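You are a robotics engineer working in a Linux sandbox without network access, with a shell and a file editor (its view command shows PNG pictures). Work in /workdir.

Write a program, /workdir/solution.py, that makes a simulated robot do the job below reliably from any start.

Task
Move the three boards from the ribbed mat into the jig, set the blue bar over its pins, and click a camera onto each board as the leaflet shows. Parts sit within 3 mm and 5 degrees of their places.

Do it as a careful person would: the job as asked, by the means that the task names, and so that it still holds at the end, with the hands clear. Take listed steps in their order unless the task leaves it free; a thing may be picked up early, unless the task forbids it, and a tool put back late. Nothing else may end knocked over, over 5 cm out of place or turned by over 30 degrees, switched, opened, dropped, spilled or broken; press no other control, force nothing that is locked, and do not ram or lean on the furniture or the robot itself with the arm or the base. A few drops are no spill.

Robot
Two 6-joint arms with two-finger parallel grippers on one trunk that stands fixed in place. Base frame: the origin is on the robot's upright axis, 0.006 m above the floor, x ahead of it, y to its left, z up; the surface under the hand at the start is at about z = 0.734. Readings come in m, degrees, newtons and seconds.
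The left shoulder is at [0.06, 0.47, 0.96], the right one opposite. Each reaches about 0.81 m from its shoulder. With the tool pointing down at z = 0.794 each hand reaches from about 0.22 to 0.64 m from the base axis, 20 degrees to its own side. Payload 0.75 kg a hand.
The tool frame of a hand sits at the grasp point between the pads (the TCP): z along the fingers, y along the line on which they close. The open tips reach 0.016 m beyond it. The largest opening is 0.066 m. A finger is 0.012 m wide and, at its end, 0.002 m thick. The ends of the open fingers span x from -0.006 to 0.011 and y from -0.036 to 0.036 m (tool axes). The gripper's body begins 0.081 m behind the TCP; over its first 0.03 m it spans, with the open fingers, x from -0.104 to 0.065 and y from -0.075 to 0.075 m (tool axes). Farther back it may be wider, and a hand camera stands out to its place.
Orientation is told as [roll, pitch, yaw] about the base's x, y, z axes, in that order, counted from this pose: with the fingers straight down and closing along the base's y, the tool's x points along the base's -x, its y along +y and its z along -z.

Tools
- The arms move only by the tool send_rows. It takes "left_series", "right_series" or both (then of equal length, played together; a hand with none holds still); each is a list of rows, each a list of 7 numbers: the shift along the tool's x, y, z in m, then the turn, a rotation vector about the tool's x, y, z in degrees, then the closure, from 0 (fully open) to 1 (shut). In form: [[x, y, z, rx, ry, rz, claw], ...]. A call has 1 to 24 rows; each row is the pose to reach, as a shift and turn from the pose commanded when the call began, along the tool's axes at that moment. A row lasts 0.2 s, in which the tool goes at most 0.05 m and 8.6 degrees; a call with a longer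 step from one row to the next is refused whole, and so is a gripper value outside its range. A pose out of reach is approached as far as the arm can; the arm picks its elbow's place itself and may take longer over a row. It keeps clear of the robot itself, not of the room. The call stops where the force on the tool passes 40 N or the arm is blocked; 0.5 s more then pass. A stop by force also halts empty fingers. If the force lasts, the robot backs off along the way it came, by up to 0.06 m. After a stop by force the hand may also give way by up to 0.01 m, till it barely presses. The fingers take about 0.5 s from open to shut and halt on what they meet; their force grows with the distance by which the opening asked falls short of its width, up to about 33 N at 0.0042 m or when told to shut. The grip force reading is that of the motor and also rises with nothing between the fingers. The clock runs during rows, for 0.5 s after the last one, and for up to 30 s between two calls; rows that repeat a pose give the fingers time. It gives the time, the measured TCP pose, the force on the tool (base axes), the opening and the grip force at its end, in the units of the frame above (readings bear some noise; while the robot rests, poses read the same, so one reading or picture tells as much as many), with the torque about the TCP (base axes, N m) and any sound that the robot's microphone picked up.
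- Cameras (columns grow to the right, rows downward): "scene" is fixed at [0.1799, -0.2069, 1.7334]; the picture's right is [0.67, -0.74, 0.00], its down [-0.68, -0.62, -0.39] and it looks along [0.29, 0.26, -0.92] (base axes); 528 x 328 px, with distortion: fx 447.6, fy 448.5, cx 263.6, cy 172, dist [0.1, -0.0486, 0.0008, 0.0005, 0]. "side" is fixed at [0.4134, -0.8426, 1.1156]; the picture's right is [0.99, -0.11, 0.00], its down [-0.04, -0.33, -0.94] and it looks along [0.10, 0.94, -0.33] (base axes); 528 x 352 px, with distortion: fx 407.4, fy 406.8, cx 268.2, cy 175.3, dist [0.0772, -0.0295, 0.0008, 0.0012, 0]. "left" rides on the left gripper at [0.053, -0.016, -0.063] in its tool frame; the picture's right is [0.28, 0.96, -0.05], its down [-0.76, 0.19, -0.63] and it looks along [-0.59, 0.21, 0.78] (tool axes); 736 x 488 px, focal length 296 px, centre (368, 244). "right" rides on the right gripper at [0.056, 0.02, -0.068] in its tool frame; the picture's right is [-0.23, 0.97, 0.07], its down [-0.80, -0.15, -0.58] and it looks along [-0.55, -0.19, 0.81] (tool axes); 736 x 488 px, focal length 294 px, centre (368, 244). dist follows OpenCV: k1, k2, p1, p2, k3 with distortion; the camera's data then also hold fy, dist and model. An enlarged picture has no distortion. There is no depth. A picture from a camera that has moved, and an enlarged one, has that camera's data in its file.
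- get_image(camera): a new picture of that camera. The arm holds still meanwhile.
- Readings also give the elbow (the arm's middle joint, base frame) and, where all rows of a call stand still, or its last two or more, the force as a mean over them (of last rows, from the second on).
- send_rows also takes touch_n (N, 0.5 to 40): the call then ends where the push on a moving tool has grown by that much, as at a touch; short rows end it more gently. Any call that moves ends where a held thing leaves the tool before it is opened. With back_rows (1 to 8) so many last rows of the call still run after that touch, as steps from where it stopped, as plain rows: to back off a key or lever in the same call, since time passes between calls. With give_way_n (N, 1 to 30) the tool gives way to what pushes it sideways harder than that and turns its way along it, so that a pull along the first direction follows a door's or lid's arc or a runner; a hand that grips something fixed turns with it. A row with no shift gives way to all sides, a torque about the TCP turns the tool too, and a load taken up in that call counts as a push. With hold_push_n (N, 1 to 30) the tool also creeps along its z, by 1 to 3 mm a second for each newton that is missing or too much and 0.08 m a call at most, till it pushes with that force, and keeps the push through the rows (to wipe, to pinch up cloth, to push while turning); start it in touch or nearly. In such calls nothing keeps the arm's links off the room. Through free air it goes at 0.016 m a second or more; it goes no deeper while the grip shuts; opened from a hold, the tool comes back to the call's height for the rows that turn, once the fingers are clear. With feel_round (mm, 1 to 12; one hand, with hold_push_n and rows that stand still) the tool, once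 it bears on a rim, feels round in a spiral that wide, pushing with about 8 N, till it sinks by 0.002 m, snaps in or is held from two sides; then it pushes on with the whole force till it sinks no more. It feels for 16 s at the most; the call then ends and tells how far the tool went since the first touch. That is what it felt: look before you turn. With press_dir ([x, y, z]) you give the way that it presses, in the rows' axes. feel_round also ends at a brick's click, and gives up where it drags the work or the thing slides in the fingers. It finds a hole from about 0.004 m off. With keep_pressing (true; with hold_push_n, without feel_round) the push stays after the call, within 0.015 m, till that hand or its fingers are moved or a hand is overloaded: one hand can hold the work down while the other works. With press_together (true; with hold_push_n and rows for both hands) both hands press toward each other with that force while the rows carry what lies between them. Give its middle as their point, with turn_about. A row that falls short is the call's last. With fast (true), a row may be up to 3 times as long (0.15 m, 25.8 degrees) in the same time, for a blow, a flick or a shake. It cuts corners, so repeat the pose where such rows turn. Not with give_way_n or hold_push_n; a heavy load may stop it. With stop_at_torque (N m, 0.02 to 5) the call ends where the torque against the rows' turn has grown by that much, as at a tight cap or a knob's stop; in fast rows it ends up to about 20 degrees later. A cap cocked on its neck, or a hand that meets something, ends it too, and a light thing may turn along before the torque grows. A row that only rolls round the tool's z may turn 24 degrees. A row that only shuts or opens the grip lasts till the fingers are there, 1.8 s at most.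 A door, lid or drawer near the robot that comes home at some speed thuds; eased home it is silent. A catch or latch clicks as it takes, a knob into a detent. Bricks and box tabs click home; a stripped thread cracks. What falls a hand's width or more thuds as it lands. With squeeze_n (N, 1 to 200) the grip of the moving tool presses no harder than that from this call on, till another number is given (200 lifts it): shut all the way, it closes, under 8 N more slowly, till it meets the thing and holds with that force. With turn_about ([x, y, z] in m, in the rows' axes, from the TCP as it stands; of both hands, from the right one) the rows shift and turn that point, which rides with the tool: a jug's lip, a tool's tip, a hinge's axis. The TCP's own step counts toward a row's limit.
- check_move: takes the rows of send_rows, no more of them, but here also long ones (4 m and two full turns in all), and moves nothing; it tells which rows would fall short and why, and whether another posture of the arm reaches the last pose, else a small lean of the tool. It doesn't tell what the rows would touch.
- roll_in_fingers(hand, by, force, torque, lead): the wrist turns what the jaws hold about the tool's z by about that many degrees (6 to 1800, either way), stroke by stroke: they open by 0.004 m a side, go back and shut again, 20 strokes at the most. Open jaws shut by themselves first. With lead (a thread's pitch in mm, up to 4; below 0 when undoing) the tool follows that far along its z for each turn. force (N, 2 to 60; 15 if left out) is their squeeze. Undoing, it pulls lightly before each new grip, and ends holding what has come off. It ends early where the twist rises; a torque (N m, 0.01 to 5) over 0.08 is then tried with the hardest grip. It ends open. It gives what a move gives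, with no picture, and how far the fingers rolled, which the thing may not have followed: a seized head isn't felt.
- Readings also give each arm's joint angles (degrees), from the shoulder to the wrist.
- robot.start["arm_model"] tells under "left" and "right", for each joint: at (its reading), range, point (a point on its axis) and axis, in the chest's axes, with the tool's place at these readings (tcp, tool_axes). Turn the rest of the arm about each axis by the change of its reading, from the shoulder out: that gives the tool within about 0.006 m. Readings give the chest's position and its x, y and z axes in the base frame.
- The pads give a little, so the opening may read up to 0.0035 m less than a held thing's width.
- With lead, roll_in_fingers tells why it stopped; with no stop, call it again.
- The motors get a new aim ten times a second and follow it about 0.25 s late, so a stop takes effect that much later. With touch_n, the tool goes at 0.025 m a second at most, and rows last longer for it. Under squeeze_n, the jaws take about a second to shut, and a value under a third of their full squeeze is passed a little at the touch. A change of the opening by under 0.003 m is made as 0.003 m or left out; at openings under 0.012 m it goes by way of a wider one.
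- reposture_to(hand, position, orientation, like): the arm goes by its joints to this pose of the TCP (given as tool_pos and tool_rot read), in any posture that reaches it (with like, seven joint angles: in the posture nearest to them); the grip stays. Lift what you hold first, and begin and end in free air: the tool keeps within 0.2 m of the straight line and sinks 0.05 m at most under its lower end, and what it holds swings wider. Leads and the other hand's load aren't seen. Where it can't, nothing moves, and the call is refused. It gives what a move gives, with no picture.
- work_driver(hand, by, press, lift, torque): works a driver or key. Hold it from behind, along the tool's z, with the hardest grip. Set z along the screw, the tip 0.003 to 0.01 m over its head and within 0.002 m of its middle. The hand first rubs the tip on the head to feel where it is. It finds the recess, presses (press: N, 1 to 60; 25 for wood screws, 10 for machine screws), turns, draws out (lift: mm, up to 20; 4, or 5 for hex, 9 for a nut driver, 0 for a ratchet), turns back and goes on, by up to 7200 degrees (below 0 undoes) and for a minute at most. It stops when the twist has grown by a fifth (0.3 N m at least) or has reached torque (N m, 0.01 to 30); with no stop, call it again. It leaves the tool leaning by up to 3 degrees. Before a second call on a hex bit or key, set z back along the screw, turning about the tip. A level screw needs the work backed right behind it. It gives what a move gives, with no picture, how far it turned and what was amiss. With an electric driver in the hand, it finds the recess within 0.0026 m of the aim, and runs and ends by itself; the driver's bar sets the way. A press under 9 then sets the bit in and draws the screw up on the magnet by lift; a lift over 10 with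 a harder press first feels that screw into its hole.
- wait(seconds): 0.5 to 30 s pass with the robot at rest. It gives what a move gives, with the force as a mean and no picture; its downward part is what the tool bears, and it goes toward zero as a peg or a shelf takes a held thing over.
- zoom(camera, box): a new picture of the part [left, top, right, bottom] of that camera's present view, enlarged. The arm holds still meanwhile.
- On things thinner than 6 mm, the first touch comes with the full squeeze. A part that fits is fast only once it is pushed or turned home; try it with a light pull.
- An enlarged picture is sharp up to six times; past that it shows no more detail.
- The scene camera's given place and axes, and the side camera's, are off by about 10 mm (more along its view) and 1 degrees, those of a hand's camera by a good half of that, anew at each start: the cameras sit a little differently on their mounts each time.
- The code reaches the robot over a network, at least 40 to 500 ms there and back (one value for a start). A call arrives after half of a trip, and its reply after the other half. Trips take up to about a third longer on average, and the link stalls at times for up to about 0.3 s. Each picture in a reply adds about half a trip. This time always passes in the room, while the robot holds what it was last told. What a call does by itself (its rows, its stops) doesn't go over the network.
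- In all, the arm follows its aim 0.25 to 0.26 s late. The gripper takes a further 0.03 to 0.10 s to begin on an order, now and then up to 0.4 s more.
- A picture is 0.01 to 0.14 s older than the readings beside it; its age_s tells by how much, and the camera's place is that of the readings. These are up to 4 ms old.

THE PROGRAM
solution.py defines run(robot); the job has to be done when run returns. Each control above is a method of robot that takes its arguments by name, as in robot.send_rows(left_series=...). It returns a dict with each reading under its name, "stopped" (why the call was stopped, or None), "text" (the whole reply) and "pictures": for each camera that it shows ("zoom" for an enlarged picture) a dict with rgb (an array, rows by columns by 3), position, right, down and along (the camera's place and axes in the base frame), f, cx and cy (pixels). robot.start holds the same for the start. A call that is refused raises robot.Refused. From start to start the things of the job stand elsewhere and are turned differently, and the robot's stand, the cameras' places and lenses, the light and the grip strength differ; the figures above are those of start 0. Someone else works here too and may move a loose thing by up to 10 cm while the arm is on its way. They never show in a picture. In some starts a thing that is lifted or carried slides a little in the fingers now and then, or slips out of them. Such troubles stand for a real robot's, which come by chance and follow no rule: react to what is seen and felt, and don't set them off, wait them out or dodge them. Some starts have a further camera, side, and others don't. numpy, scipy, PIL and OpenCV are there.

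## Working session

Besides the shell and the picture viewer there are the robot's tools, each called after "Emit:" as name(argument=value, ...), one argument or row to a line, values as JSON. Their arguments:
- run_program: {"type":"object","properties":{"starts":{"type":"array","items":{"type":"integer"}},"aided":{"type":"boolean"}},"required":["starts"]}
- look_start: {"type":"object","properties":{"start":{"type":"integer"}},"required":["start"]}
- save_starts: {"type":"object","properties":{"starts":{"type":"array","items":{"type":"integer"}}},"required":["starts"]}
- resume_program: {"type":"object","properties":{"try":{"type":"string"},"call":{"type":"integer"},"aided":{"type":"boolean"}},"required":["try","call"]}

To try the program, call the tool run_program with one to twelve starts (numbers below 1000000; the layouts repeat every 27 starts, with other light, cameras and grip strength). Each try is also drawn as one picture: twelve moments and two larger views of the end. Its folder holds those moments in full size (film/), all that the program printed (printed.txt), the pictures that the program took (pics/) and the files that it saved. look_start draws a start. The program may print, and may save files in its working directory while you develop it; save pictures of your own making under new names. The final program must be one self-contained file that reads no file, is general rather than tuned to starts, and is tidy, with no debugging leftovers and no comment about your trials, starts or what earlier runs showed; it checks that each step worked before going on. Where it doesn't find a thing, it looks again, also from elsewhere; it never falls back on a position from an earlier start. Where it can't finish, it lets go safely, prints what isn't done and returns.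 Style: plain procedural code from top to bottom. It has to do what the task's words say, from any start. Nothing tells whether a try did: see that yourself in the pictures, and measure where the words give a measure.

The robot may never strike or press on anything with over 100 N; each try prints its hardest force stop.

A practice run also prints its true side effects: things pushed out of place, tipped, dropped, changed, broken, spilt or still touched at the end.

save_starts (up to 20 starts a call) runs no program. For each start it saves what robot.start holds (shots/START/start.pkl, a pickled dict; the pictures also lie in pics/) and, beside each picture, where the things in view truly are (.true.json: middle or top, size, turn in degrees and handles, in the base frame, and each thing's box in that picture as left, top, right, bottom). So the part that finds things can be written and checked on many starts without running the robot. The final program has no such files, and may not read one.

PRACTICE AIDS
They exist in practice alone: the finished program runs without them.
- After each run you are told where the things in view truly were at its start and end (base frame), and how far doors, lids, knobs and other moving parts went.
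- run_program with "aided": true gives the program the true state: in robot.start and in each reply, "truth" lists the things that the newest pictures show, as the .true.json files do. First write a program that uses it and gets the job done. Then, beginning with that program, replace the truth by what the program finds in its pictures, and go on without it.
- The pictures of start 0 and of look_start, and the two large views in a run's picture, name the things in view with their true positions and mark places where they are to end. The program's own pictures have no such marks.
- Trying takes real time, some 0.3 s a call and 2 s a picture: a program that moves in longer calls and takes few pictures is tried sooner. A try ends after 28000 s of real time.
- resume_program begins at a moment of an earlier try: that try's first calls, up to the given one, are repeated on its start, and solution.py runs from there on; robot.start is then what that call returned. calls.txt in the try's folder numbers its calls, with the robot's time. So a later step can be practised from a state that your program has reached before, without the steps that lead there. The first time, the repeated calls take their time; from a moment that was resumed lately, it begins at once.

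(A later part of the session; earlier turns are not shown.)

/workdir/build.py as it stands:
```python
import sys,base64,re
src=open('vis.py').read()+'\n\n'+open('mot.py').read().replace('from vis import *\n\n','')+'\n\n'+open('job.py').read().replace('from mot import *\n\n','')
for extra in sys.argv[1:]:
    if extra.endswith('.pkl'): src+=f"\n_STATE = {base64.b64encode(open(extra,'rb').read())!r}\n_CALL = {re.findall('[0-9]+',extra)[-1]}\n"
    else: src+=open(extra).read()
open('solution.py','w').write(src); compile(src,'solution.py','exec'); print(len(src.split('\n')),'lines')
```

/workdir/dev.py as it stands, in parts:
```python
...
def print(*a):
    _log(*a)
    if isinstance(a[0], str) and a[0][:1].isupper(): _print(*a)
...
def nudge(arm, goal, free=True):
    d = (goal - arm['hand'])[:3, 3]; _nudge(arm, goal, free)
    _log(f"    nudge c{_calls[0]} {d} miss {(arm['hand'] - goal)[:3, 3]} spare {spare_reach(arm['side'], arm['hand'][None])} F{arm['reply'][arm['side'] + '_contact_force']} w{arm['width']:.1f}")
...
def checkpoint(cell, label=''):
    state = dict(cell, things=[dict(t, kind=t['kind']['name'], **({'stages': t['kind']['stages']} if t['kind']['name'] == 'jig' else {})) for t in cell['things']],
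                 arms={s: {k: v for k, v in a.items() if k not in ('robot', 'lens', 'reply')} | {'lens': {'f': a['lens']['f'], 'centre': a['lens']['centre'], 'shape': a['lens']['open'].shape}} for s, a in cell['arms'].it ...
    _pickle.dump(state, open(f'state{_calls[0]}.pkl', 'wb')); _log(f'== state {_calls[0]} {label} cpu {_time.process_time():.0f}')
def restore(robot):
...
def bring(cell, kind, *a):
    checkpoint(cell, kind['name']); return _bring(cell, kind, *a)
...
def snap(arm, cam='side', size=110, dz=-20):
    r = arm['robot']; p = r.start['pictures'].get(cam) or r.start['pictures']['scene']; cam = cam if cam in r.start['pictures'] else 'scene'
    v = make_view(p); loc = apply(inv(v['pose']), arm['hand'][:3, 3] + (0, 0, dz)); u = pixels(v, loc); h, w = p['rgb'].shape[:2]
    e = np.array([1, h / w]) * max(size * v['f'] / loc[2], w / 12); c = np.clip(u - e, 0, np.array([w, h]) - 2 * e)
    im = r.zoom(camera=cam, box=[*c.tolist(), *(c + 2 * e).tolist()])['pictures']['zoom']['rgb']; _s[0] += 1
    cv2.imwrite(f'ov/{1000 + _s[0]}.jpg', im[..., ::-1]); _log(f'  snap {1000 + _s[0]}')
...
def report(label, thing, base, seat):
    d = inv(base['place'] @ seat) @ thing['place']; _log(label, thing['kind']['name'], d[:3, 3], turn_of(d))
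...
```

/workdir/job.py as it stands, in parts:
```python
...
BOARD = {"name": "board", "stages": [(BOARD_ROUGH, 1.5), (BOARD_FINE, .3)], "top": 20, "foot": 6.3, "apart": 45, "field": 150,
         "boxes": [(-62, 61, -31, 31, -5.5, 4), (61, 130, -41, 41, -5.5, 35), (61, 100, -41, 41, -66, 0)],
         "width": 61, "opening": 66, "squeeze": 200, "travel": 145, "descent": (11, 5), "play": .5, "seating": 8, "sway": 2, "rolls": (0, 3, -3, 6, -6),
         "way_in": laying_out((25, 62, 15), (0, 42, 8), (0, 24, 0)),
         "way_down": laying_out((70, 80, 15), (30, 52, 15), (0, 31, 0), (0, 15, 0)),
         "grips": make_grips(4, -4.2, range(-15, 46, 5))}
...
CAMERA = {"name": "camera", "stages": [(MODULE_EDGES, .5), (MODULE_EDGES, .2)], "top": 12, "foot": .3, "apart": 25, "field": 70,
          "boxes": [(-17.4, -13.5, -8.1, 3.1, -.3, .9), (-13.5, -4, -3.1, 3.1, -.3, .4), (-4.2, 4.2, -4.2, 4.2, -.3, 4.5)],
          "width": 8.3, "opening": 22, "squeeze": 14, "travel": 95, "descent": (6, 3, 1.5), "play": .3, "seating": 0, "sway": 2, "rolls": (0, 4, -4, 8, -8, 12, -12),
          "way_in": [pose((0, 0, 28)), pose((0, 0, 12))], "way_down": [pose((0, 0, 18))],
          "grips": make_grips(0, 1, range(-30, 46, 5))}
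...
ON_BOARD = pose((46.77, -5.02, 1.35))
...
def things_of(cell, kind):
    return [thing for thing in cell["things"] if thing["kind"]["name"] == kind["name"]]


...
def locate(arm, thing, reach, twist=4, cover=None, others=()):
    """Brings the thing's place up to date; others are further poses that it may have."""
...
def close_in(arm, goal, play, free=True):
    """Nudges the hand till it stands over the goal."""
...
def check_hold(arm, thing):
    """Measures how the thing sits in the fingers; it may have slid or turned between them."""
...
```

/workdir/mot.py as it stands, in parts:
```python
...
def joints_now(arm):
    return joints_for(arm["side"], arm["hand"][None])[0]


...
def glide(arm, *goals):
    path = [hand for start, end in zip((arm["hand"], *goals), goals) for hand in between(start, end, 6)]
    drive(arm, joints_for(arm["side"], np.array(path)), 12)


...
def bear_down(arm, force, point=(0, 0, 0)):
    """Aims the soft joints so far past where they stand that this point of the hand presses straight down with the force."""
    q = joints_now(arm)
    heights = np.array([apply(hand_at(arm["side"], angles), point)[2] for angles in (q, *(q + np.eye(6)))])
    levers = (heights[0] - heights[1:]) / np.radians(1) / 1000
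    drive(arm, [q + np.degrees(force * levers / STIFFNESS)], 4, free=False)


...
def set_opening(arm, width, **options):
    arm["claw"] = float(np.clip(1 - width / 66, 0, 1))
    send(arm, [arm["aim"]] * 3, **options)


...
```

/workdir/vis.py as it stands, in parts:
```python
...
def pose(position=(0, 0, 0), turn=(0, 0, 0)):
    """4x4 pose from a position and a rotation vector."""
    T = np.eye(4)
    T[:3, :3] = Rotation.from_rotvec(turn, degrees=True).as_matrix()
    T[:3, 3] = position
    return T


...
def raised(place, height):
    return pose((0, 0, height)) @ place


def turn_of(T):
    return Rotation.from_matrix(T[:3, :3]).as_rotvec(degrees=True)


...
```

View /workdir/v/a.png

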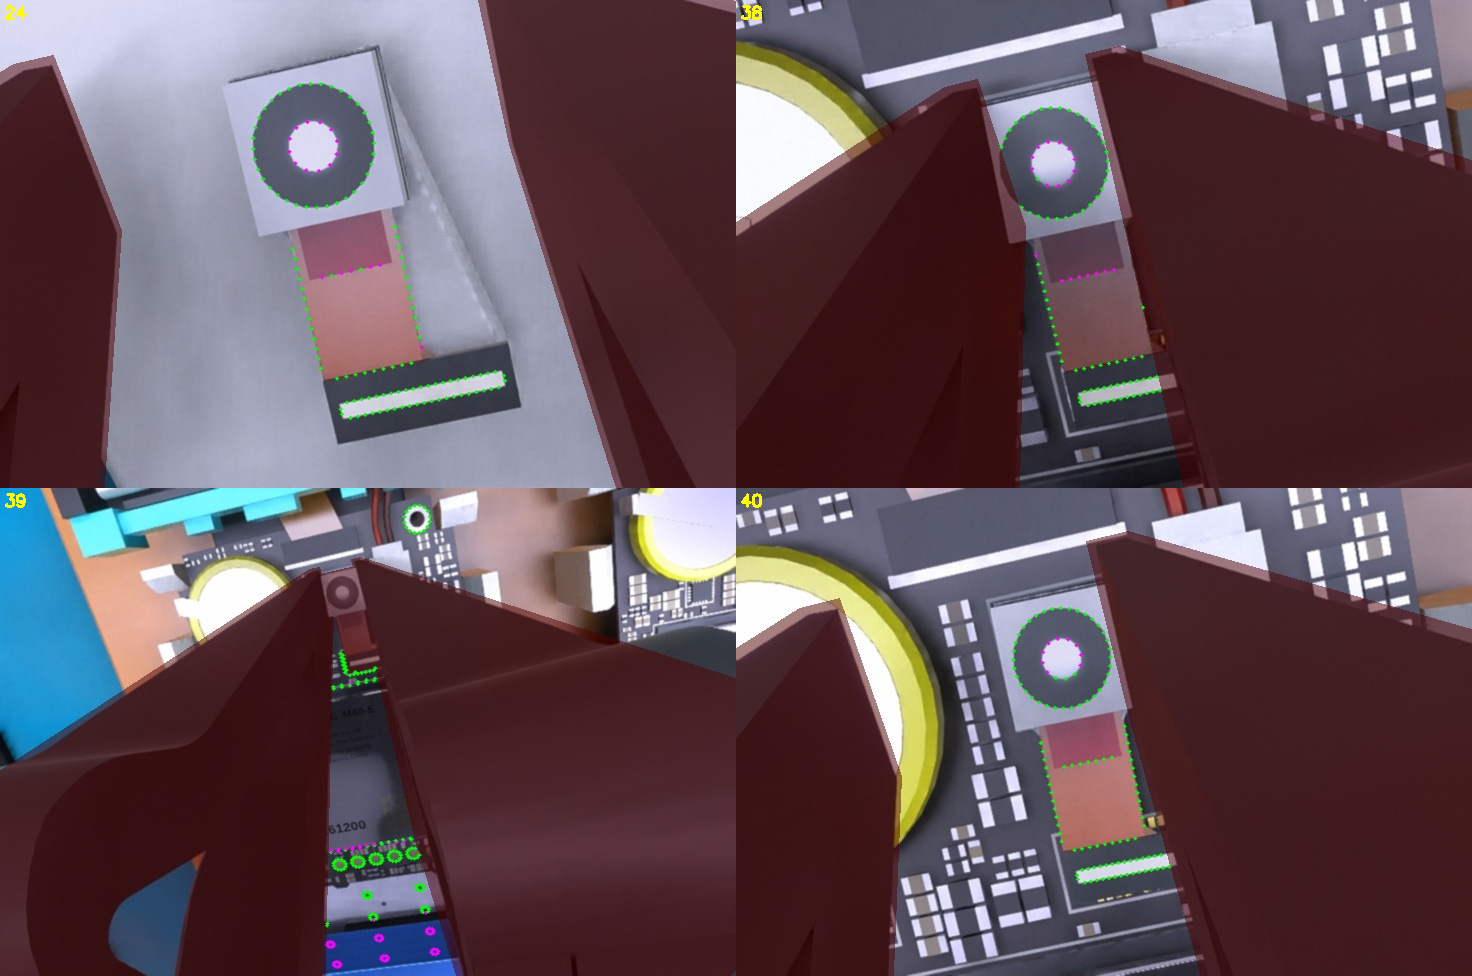

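```bash
cd /workdir; head -3 runs/028_start21/calls.txt; tail -2 runs/028_start21/calls.txt; ls runs/028_start21
cat > x.py <<'E'

def let_go(arm, thing):
    cell = _cell; checkpoint(cell, 'contact')
    board = max(things_of(cell, BOARD), key=lambda board: board["seat"][1, 3])
    set_opening(arm, 0, squeeze_n=200)
    for f in (6, 12, 18, 24, 30):
        bear_down(arm, f)
        print('Press', f, arm['reply'][arm['side'] + '_contact_force'], arm['hand'][:3, 3], joints_now(arm))
        check_hold(arm, thing); locate(arm, board, 2, 2, thing); report('pressed', thing, board, ON_BOARD)
    bear_down(arm, 0); snap(arm, size=30, dz=0)
    raise KeyError
def _run(robot):
    cell = restore(robot)
    board = max(things_of(cell, BOARD), key=lambda board: board["seat"][1, 3])
    bring(cell, CAMERA, board, [ON_BOARD])
E
python build.py dev.py runs/028_start21/state369.pkl x.py
```

```text
1 0.8 s reposture_to
2 1.8 s reposture_to
3 6.1 s send_rows
403 799.8 s zoom
404 800.3 s zoom
calls.txt
film
film.png
log.txt
moves.pkl
ov
pics
printed.txt
solution.py
state315.pkl
state354.pkl
state369.pkl
1035 lines
```

Emit:
resume_program(
  try="028_start21",
  call=369,
)

```text
start 21: the program ran to its end; ended at 830 s after 51 calls; force stops 0; side effects: cam board b is still touched; cam module c is still touched; picture: runs/029_start21/film.png
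truly, at the start (base frame, m): terminal board middle [0.466, 0.261, 0.758], turned 80.0 degrees; terminal board middle [0.466, 0.17, 0.758], turned 88.0 degrees; terminal board middle [0.475, 0.061, 0.758], turned 96.0 degrees; hold-down bar middle [0.355, -0.304, 0.747], turned -102.0 degrees; scanner camera module middle [0.454, -0.392, 0.756], turned 66.0 degrees; scanner camera module middle [0.44, -0.441, 0.756], turned -111.0 degrees; scanner camera module middle [0.505, -0.409, 0.756], turned -121.0 degrees; scanner camera module middle [0.489, -0.457, 0.756], turned -109.0 degrees; third receipt printer middle [0.38, 0.052, 0.763], turned to -12.9 degrees (shut 0.0, open 40.0); second receipt printer middle [0.37, 0.175, 0.763], turned to -12.9 degrees (shut 0.0, open 40.0); module rest middle [0.473, -0.424, 0.746], turned -108.0 degrees; first receipt printer middle [0.372, 0.279, 0.763], turned to -12.9 degrees (shut 0.0, open 40.0); ribbed foam mat middle [0.507, 0.164, 0.746], turned -94.0 degrees; carton of sim holders middle [0.776, -0.532, 0.876], turned -106.0 degrees; carton of aerial films middle [0.777, -0.528, 0.821], turned -101.0 degrees
truly, at the end (base frame, m): terminal board middle [0.514, -0.262, 0.762], turned -94.0 degrees; terminal board middle [0.526, -0.079, 0.762], turned -94.0 degrees; terminal board middle [0.52, -0.171, 0.762], turned -94.0 degrees; hold-down bar middle [0.473, -0.167, 0.772], turned -94.0 degrees; scanner camera module middle [0.454, -0.392, 0.756], turned 66.0 degrees; scanner camera module middle [0.44, -0.441, 0.756], turned -111.0 degrees; scanner camera module middle [0.565, -0.089, 0.767], turned -94.0 degrees; scanner camera module middle [0.489, -0.457, 0.756], turned -109.0 degrees; second receipt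 printer middle [0.62, -0.086, 0.775], turned to -0.4 degrees (shut 0.0, open 40.0); third receipt printer middle [0.614, -0.18, 0.774], turned to -0.0 degrees (shut 0.0, open 40.0); first receipt printer middle [0.607, -0.271, 0.774], turned to -0.0 degrees (shut 0.0, open 40.0); camera leaflet middle [0.798, -0.196, 0.871], turned -95.0 degrees; ribbed foam mat middle [0.508, 0.164, 0.746], turned -94.0 degrees; carton of shield cans middle [0.795, 0.138, 0.766], turned -36.0 degrees; carton of card readers middle [0.798, 0.135, 0.821], turned -41.0 degrees; module rest middle [0.473, -0.424, 0.746], turned -108.0 degrees
truly, parts that move: third receipt printer turns from 0 (shut) to 40 (open) degrees: -12.9 at the start, -12.9 to -0 on the way, -0 at the end; second receipt printer turns from 0 (shut) to 40 (open) degrees: -12.9 at the start, -12.9 to -0 on the way, -0.4 at the end; first receipt printer turns from 0 (shut) to 40 (open) degrees: -12.9 at the start, -12.9 to -0 on the way, -0 at the end
Press 6 [1.3, 0.5, 8.0] [573.5 -94.8 766. ] [  42.2   71.9   35.9  -21.    58.5 -123.9]
Press 12 [3.8, 2.9, 11.3] [574.1 -94.6 765.1] [  42.3   72.    36.1  -21.4   58.1 -123.7]
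Press 18 [3.1, 2.8, 18.5] [574.1 -94.7 765. ] [  42.3   71.9   36.3  -21.6   57.9 -123.7]
Press 24 [8.2, 6.5, 20.4] [574.1 -94.8 765.1] [  42.3   71.8   36.5  -21.8   57.8 -123.7]
Press 30 [8.3, 6.6, 26.3] [574.2 -95.  765.2] [  42.4   71.8   36.6  -22.1   57.7 -123.7]
^^^^^^^^^^^^
  File "solution.py", line 1004, in snap
    r = arm['robot']; p = r.start['pictures'].get(cam) or r.start['pictures']['scene']; cam = cam if cam in r.start['pictures'] else 'scene'
                                                          ~~~~~~~~~~~~~~~~~~~^^^^^^^^^
KeyError: 'scene'

real 63 cpu 4
```

```bash
cd /workdir && cat runs/029_start21/log.txt | cut -c1-170 | tail -42
```

```text
  #17 c408 camera check_hold<let_go r5 q0.72 d[-0.   0.   0.3] [ 0.2  1.3 -0.1]
  #18 c409 board let_go<set_in r2 q0.66 d[ 0.2 -0.2  0. ] [-0.1 -0.   0. ]
pressed camera [-0.1 -0.3  0.6] [ 0.1  1.  -0.1]
Press 18 [3.1, 2.8, 18.5] [574.1 -94.7 765. ] [  42.3   71.9   36.3  -21.6   57.9 -123.7]
  #19 c411 camera check_hold<let_go r5 q0.72 d[-0.   0.  -0.2] [ 0.1  0.2 -0.1]
  #20 c412 board let_go<set_in r2 q0.64 d[ 0.  -0.1 -0. ] [ 0.1  0.  -0.1]
pressed camera [-0.  -0.2  0.4] [ 0.  1. -0.]
Press 24 [8.2, 6.5, 20.4] [574.1 -94.8 765.1] [  42.3   71.8   36.5  -21.8   57.8 -123.7]
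  #21 c414 camera check_hold<let_go r5 q0.72 d[-0.   0.  -0.1] [ 0.1  0.1 -0.1]
  #22 c415 board let_go<set_in r2 q0.65 d[ 0.  -0.2  0.1] [0.1 0.  0.1]
pressed camera [-0.  -0.2  0.3] [-0.  1. -0.]
Press 30 [8.3, 6.6, 26.3] [574.2 -95.  765.2] [  42.4   71.8   36.6  -22.1   57.7 -123.7]
  #23 c417 camera check_hold<let_go r5 q0.71 d[ 0.  0. -0.] [ 0.2 -0.  -0.1]
  #24 c418 board let_go<set_in r2 q0.64 d[ 0.1 -0.1  0.1] [-0.1 -0.  -0. ]
pressed camera [-0.  -0.1  0.3] [ 0.   0.8 -0. ]
Traceback (most recent call last):
  File "solution.py", line 999, in run
    try: _run(_Robot(robot))
         ~~~~^^^^^^^^^^^^^^^
  File "solution.py", line 1034, in _run
    bring(cell, CAMERA, board, [ON_BOARD])
    ~~~~~^^^^^^^^^^^^^^^^^^^^^^^^^^^^^^^^^
  File "solution.py", line 992, in bring
    checkpoint(cell, kind['name']); return _bring(cell, kind, *a)
                                           ~~~~~~^^^^^^^^^^^^^^^^
  File "solution.py", line 876, in bring
    set_in(cell, arm, thing, base, way["seat"])
    ~~~~~~^^^^^^^^^^^^^^^^^^^^^^^^^^^^^^^^^^^^^
  File "solution.py", line 995, in set_in
    checkpoint(cell, 'set_in'); return _set_in(cell, *a)
                                       ~~~~~~~^^^^^^^^^^
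  File "solution.py", line 830, in set_in
    let_go(arm, thing)
    ~~~~~~^^^^^^^^^^^^
  File "solution.py", line 1029, in let_go
    bear_down(arm, 0); snap(arm, size=30, dz=0)
                       ~~~~^^^^^^^^^^^^^^^^^^^^
  File "solution.py", line 1004, in snap
    r = arm['robot']; p = r.start['pictures'].get(cam) or r.start['pictures']['scene']; cam = cam if cam in r.start['pictures'] else 'scene'
                                                          ~~~~~~~~~~~~~~~~~~~^^^^^^^^^
KeyError: 'scene'
```

```bash
cd /workdir && cat runs/029_start21/log.txt | cut -c1-170 | sed -n 8,42p; cat runs/029_start21/printed.txt | head -20
```

```text
  #2 c373 board set_in<set_in r30 q0.82 d[-0.6 -0.1  0.3] [-0.2 -0.  -0.3]
  #3 c375 camera check_hold<set_in r5 q0.85 d[0.  0.  0.1] [ 0.3 -0.1  0. ]
  #4 c376 board set_in<set_in r8 q0.69 d[ 1.1  0.8 -0.1] [0.2 0.  0. ]
  #5 c378 camera check_hold<set_in r5 q0.81 d[0.  0.  0.1] [ 0.1 -0.1  0.1]
  #6 c379 board set_in<set_in r6 q0.65 d[0.6 0.5 0.1] [ 0.2 -0.3  0.1]
    nudge c380 [-0.2  1.1 -5.1] miss [-0.4  0.8  0.1] spare [17.9] F[0.2, -0.1, 1.3] w7.4
    nudge c381 [ 0.4 -0.8 -0.1] miss [-1.1 -0.7 -2.1] spare [17.9] F[1.3, 1.7, 1.1] w7.4
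    nudge c382 [1.1 0.7 2.1] miss [-0.1 -0.4  0.7] spare [18.4] F[4.0, 3.1, -2.1] w7.4
    nudge c384 [ 0.1  0.4 -0.7] miss [-1.3 -2.  -2.6] spare [18.5] F[-0.2, -1.5, 0.4] w7.4
    nudge c385 [1.3 2.  2.6] miss [-1.7 -1.4 -2. ] spare [18.7] F[1.6, 1.2, -2.4] w7.4
  #7 c386 camera check_hold<set_in r5 q0.81 d[ 0.  0. -0.] [-0.   0.  -0.1]
  #8 c387 board set_in<set_in r2 q0.67 d[ 0.3 -0.1 -0.2] [-0.1  0.3 -0.1]
descent camera [-1.9 -1.5  4.3] [ 0.2  0.  -0.1]
    nudge c389 [ 1.9  1.2 -1.4] miss [-0.6 -0.5 -0.5] spare [18.5] F[-1.5, -3.0, 0.0] w7.4
    nudge c390 [0.6 0.5 0.5] miss [-0.5 -0.5 -0.4] spare [18.4] F[-2.1, -2.6, 1.1] w7.4
    nudge c391 [0.5 0.5 0.4] miss [-0.5 -0.5 -0.4] spare [18.4] F[-1.3, -0.1, 1.1] w7.4
    nudge c392 [0.5 0.5 0.4] miss [-0.5 -0.5 -0.4] spare [18.4] F[-1.2, -1.2, 1.3] w7.4
    nudge c393 [0.5 0.5 0.4] miss [-0.5 -0.5 -0.4] spare [18.4] F[-1.8, -1.0, 0.1] w7.4
  #9 c394 camera check_hold<set_in r5 q0.82 d[ 0. -0. -0.] [-0.1  0.1 -0.1]
  #10 c395 board set_in<set_in r2 q0.63 d[-0.1 -0.1  0.1] [ 0.   0.1 -0. ]
descent camera [-0.4 -0.4  2.5] [ 0.5 -0.5 -0.3]
    nudge c396 [ 0.4  0.4 -1. ] miss [-0.2 -0.2  0.2] spare [18.1] F[-1.8, -2.0, 1.5] w7.4
  #11 c397 camera check_hold<set_in r5 q0.82 d[-0.  0. -0.] [-0.   0.1 -0. ]
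  #12 c398 board set_in<set_in r2 q0.64 d[0.1 0.3 0. ] [ 0.  -0.  -0.1]
descent camera [-0.3 -0.5  1.6] [ 0.5 -0.4 -0.2]
    nudge c399 [ 0.3  0.4 -2.2] miss [-0.  -0.4  2. ] spare [18.1] F[-3.0, -3.2, 2.5] w7.4
  #13 c401 camera check_hold<set_in r5 q0.82 d[ 0. -0.  0.] [-0.1  0.   0. ]
  #14 c402 board set_in<set_in r3 q0.64 d[-0.1 -0.1 -0.2] [ 0.1 -0.   0.1]
seated camera [ 0.2 -0.4  1.5] [ 0.2 -0.6 -0. ]
== state 402 contact cpu 2
Press 6 [1.3, 0.5, 8.0] [573.5 -94.8 766. ] [  42.2   71.9   35.9  -21.    58.5 -123.9]
  #15 c405 camera check_hold<let_go r5 q0.77 d[-0.  -0.   0.2] [-0.3  0.5 -0.1]
  #16 c406 board let_go<set_in r2 q0.64 d[-0.  -0.   0.4] [-0.1 -0.  -0.1]
pressed camera [-0.4 -0.7  1.4] [-0.2 -0.  -0.1]
    !! 407 ['heard: snap'] None
Press 6 [1.3, 0.5, 8.0] [573.5 -94.8 766. ] [  42.2   71.9   35.9  -21.    58.5 -123.9]
Press 12 [3.8, 2.9, 11.3] [574.1 -94.6 765.1] [  42.3   72.    36.1  -21.4   58.1 -123.7]
Press 18 [3.1, 2.8, 18.5] [574.1 -94.7 765. ] [  42.3   71.9   36.3  -21.6   57.9 -123.7]
Press 24 [8.2, 6.5, 20.4] [574.1 -94.8 765.1] [  42.3   71.8   36.5  -21.8   57.8 -123.7]
Press 30 [8.3, 6.6, 26.3] [574.2 -95.  765.2] [  42.4   71.8   36.6  -22.1   57.7 -123.7]
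^^^^^^^^^^^^
  File "solution.py", line 1004, in snap
    r = arm['robot']; p = r.start['pictures'].get(cam) or r.start['pictures']['scene']; cam = cam if cam in r.start['pictures'] else 'scene'
                                                          ~~~~~~~~~~~~~~~~~~~^^^^^^^^^
KeyError: 'scene'

real 63 cpu 4
```

```bash
cd /workdir
cat > x.py <<'E'

def _run(robot):
    cell = restore(robot); arm = cell['arms']['right']
    board = max(things_of(cell, BOARD), key=lambda board: board["seat"][1, 3])
    thing = [t for t in cell['things'] if 'grip' in t][0]
    set_opening(arm, 0, squeeze_n=200)
    def rel():
        check_hold(arm, thing); locate(arm, board, 3, 2, thing); d = inv(board['place'] @ ON_BOARD) @ thing['place']; return d[:3, 3], turn_of(d)
    for way in ((0, 1, 0), (1, 0, 0), (-1, 0, 0), (0, -1, 0)):
        for off in (2.4, 1.8, 1.3, .9, .5):
            goal = lambda h: raised(board['place'] @ ON_BOARD @ pose(off * np.array(way)) @ thing['grip'], h)
            glide(arm, goal(12)); rel()
            close_in(arm, goal(4), .4); rel(); close_in(arm, goal(2.2), .3, False); nudge(arm, goal(0), False)
            before = rel(); arm['heard'] = ''
            for f in (8, 16):
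                bear_down(arm, f)
                if 'snap' in arm['heard']: break
            print('Try', way, off, *before, '->', f, 'snap' in arm['heard'], *rel())
            bear_down(arm, 0)
            if 'snap' in arm['heard']:
                z = arm['hand'][2, 3]
                for f in (-3, -6, -9, -12, -16, -20):
                    bear_down(arm, f); print('Pull', f, round(arm['hand'][2, 3] - z, 1), *rel())
                    if arm['hand'][2, 3] > z + 4: break
                if rel()[0][2] < 2: return
                break
E
python build.py dev.py runs/029_start21/state402.pkl x.py
```

```text
1046 lines
```

Emit:
resume_program(
  try="029_start21",
  call=402,
)

```text
start 21: the program ran to its end; ended at 839 s after 27 calls; force stops 0; side effects: cam module c is still touched; picture: runs/030_start21/film.png
truly, at the start (base frame, m): terminal board middle [0.466, 0.261, 0.758], turned 80.0 degrees; terminal board middle [0.466, 0.17, 0.758], turned 88.0 degrees; terminal board middle [0.475, 0.061, 0.758], turned 96.0 degrees; hold-down bar middle [0.355, -0.304, 0.747], turned -102.0 degrees; scanner camera module middle [0.454, -0.392, 0.756], turned 66.0 degrees; scanner camera module middle [0.44, -0.441, 0.756], turned -111.0 degrees; scanner camera module middle [0.505, -0.409, 0.756], turned -121.0 degrees; scanner camera module middle [0.489, -0.457, 0.756], turned -109.0 degrees; third receipt printer middle [0.38, 0.052, 0.763], turned to -12.9 degrees (shut 0.0, open 40.0); second receipt printer middle [0.37, 0.175, 0.763], turned to -12.9 degrees (shut 0.0, open 40.0); module rest middle [0.473, -0.424, 0.746], turned -108.0 degrees; first receipt printer middle [0.372, 0.279, 0.763], turned to -12.9 degrees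 (shut 0.0, open 40.0); ribbed foam mat middle [0.507, 0.164, 0.746], turned -94.0 degrees; carton of sim holders middle [0.776, -0.532, 0.876], turned -106.0 degrees; carton of aerial films middle [0.777, -0.528, 0.821], turned -101.0 degrees
truly, at the end (base frame, m): terminal board middle [0.514, -0.262, 0.762], turned -94.0 degrees; terminal board middle [0.528, -0.078, 0.765], turned -93.0 degrees; terminal board middle [0.52, -0.171, 0.762], turned -94.0 degrees; hold-down bar middle [0.473, -0.166, 0.772], turned -94.0 degrees; scanner camera module middle [0.454, -0.392, 0.756], turned 66.0 degrees; scanner camera module middle [0.44, -0.441, 0.756], turned -111.0 degrees; scanner camera module middle [0.568, -0.088, 0.771], turned -94.0 degrees; scanner camera module middle [0.489, -0.457, 0.756], turned -109.0 degrees; second receipt printer middle [0.623, -0.085, 0.777], turned to -9.5 degrees (shut 0.0, open 40.0); third receipt printer middle [0.614, -0.18, 0.774], turned to -0.0 degrees (shut 0.0, open 40.0); first receipt printer middle [0.607, -0.271, 0.774], turned to -0.0 degrees (shut 0.0, open 40.0); camera leaflet middle [0.798, -0.196, 0.871], turned -95.0 degrees; ribbed foam mat middle [0.508, 0.164, 0.746], turned -94.0 degrees; carton of shield cans middle [0.795, 0.138, 0.766], turned -36.0 degrees; carton of card readers middle [0.798, 0.135, 0.821], turned -41.0 degrees; module rest middle [0.473, -0.424, 0.746], turned -108.0 degrees
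truly, parts that move: third receipt printer turns from 0 (shut) to 40 (open) degrees: -12.9 at the start, -12.9 to -0 on the way, -0 at the end; second receipt printer turns from 0 (shut) to 40 (open) degrees: -12.9 at the start, -12.9 to -0 on the way, -9.5 at the end; first receipt printer turns from 0 (shut) to 40 (open) degrees: -12.9 at the start, -12.9 to -0 on the way, -0 at the end
Try (0, 1, 0) 2.4 [0.5 2.1 1.9] [-0.1 -1.   0.2] -> 8 True [-0.1  0.2 -0.6] [ 0.1  3.1 -0.1]
Pull -3 5.2 [ 0.6 -0.5  3. ] [ 0.4  0.7 -0.3]
real 31 cpu 2
```

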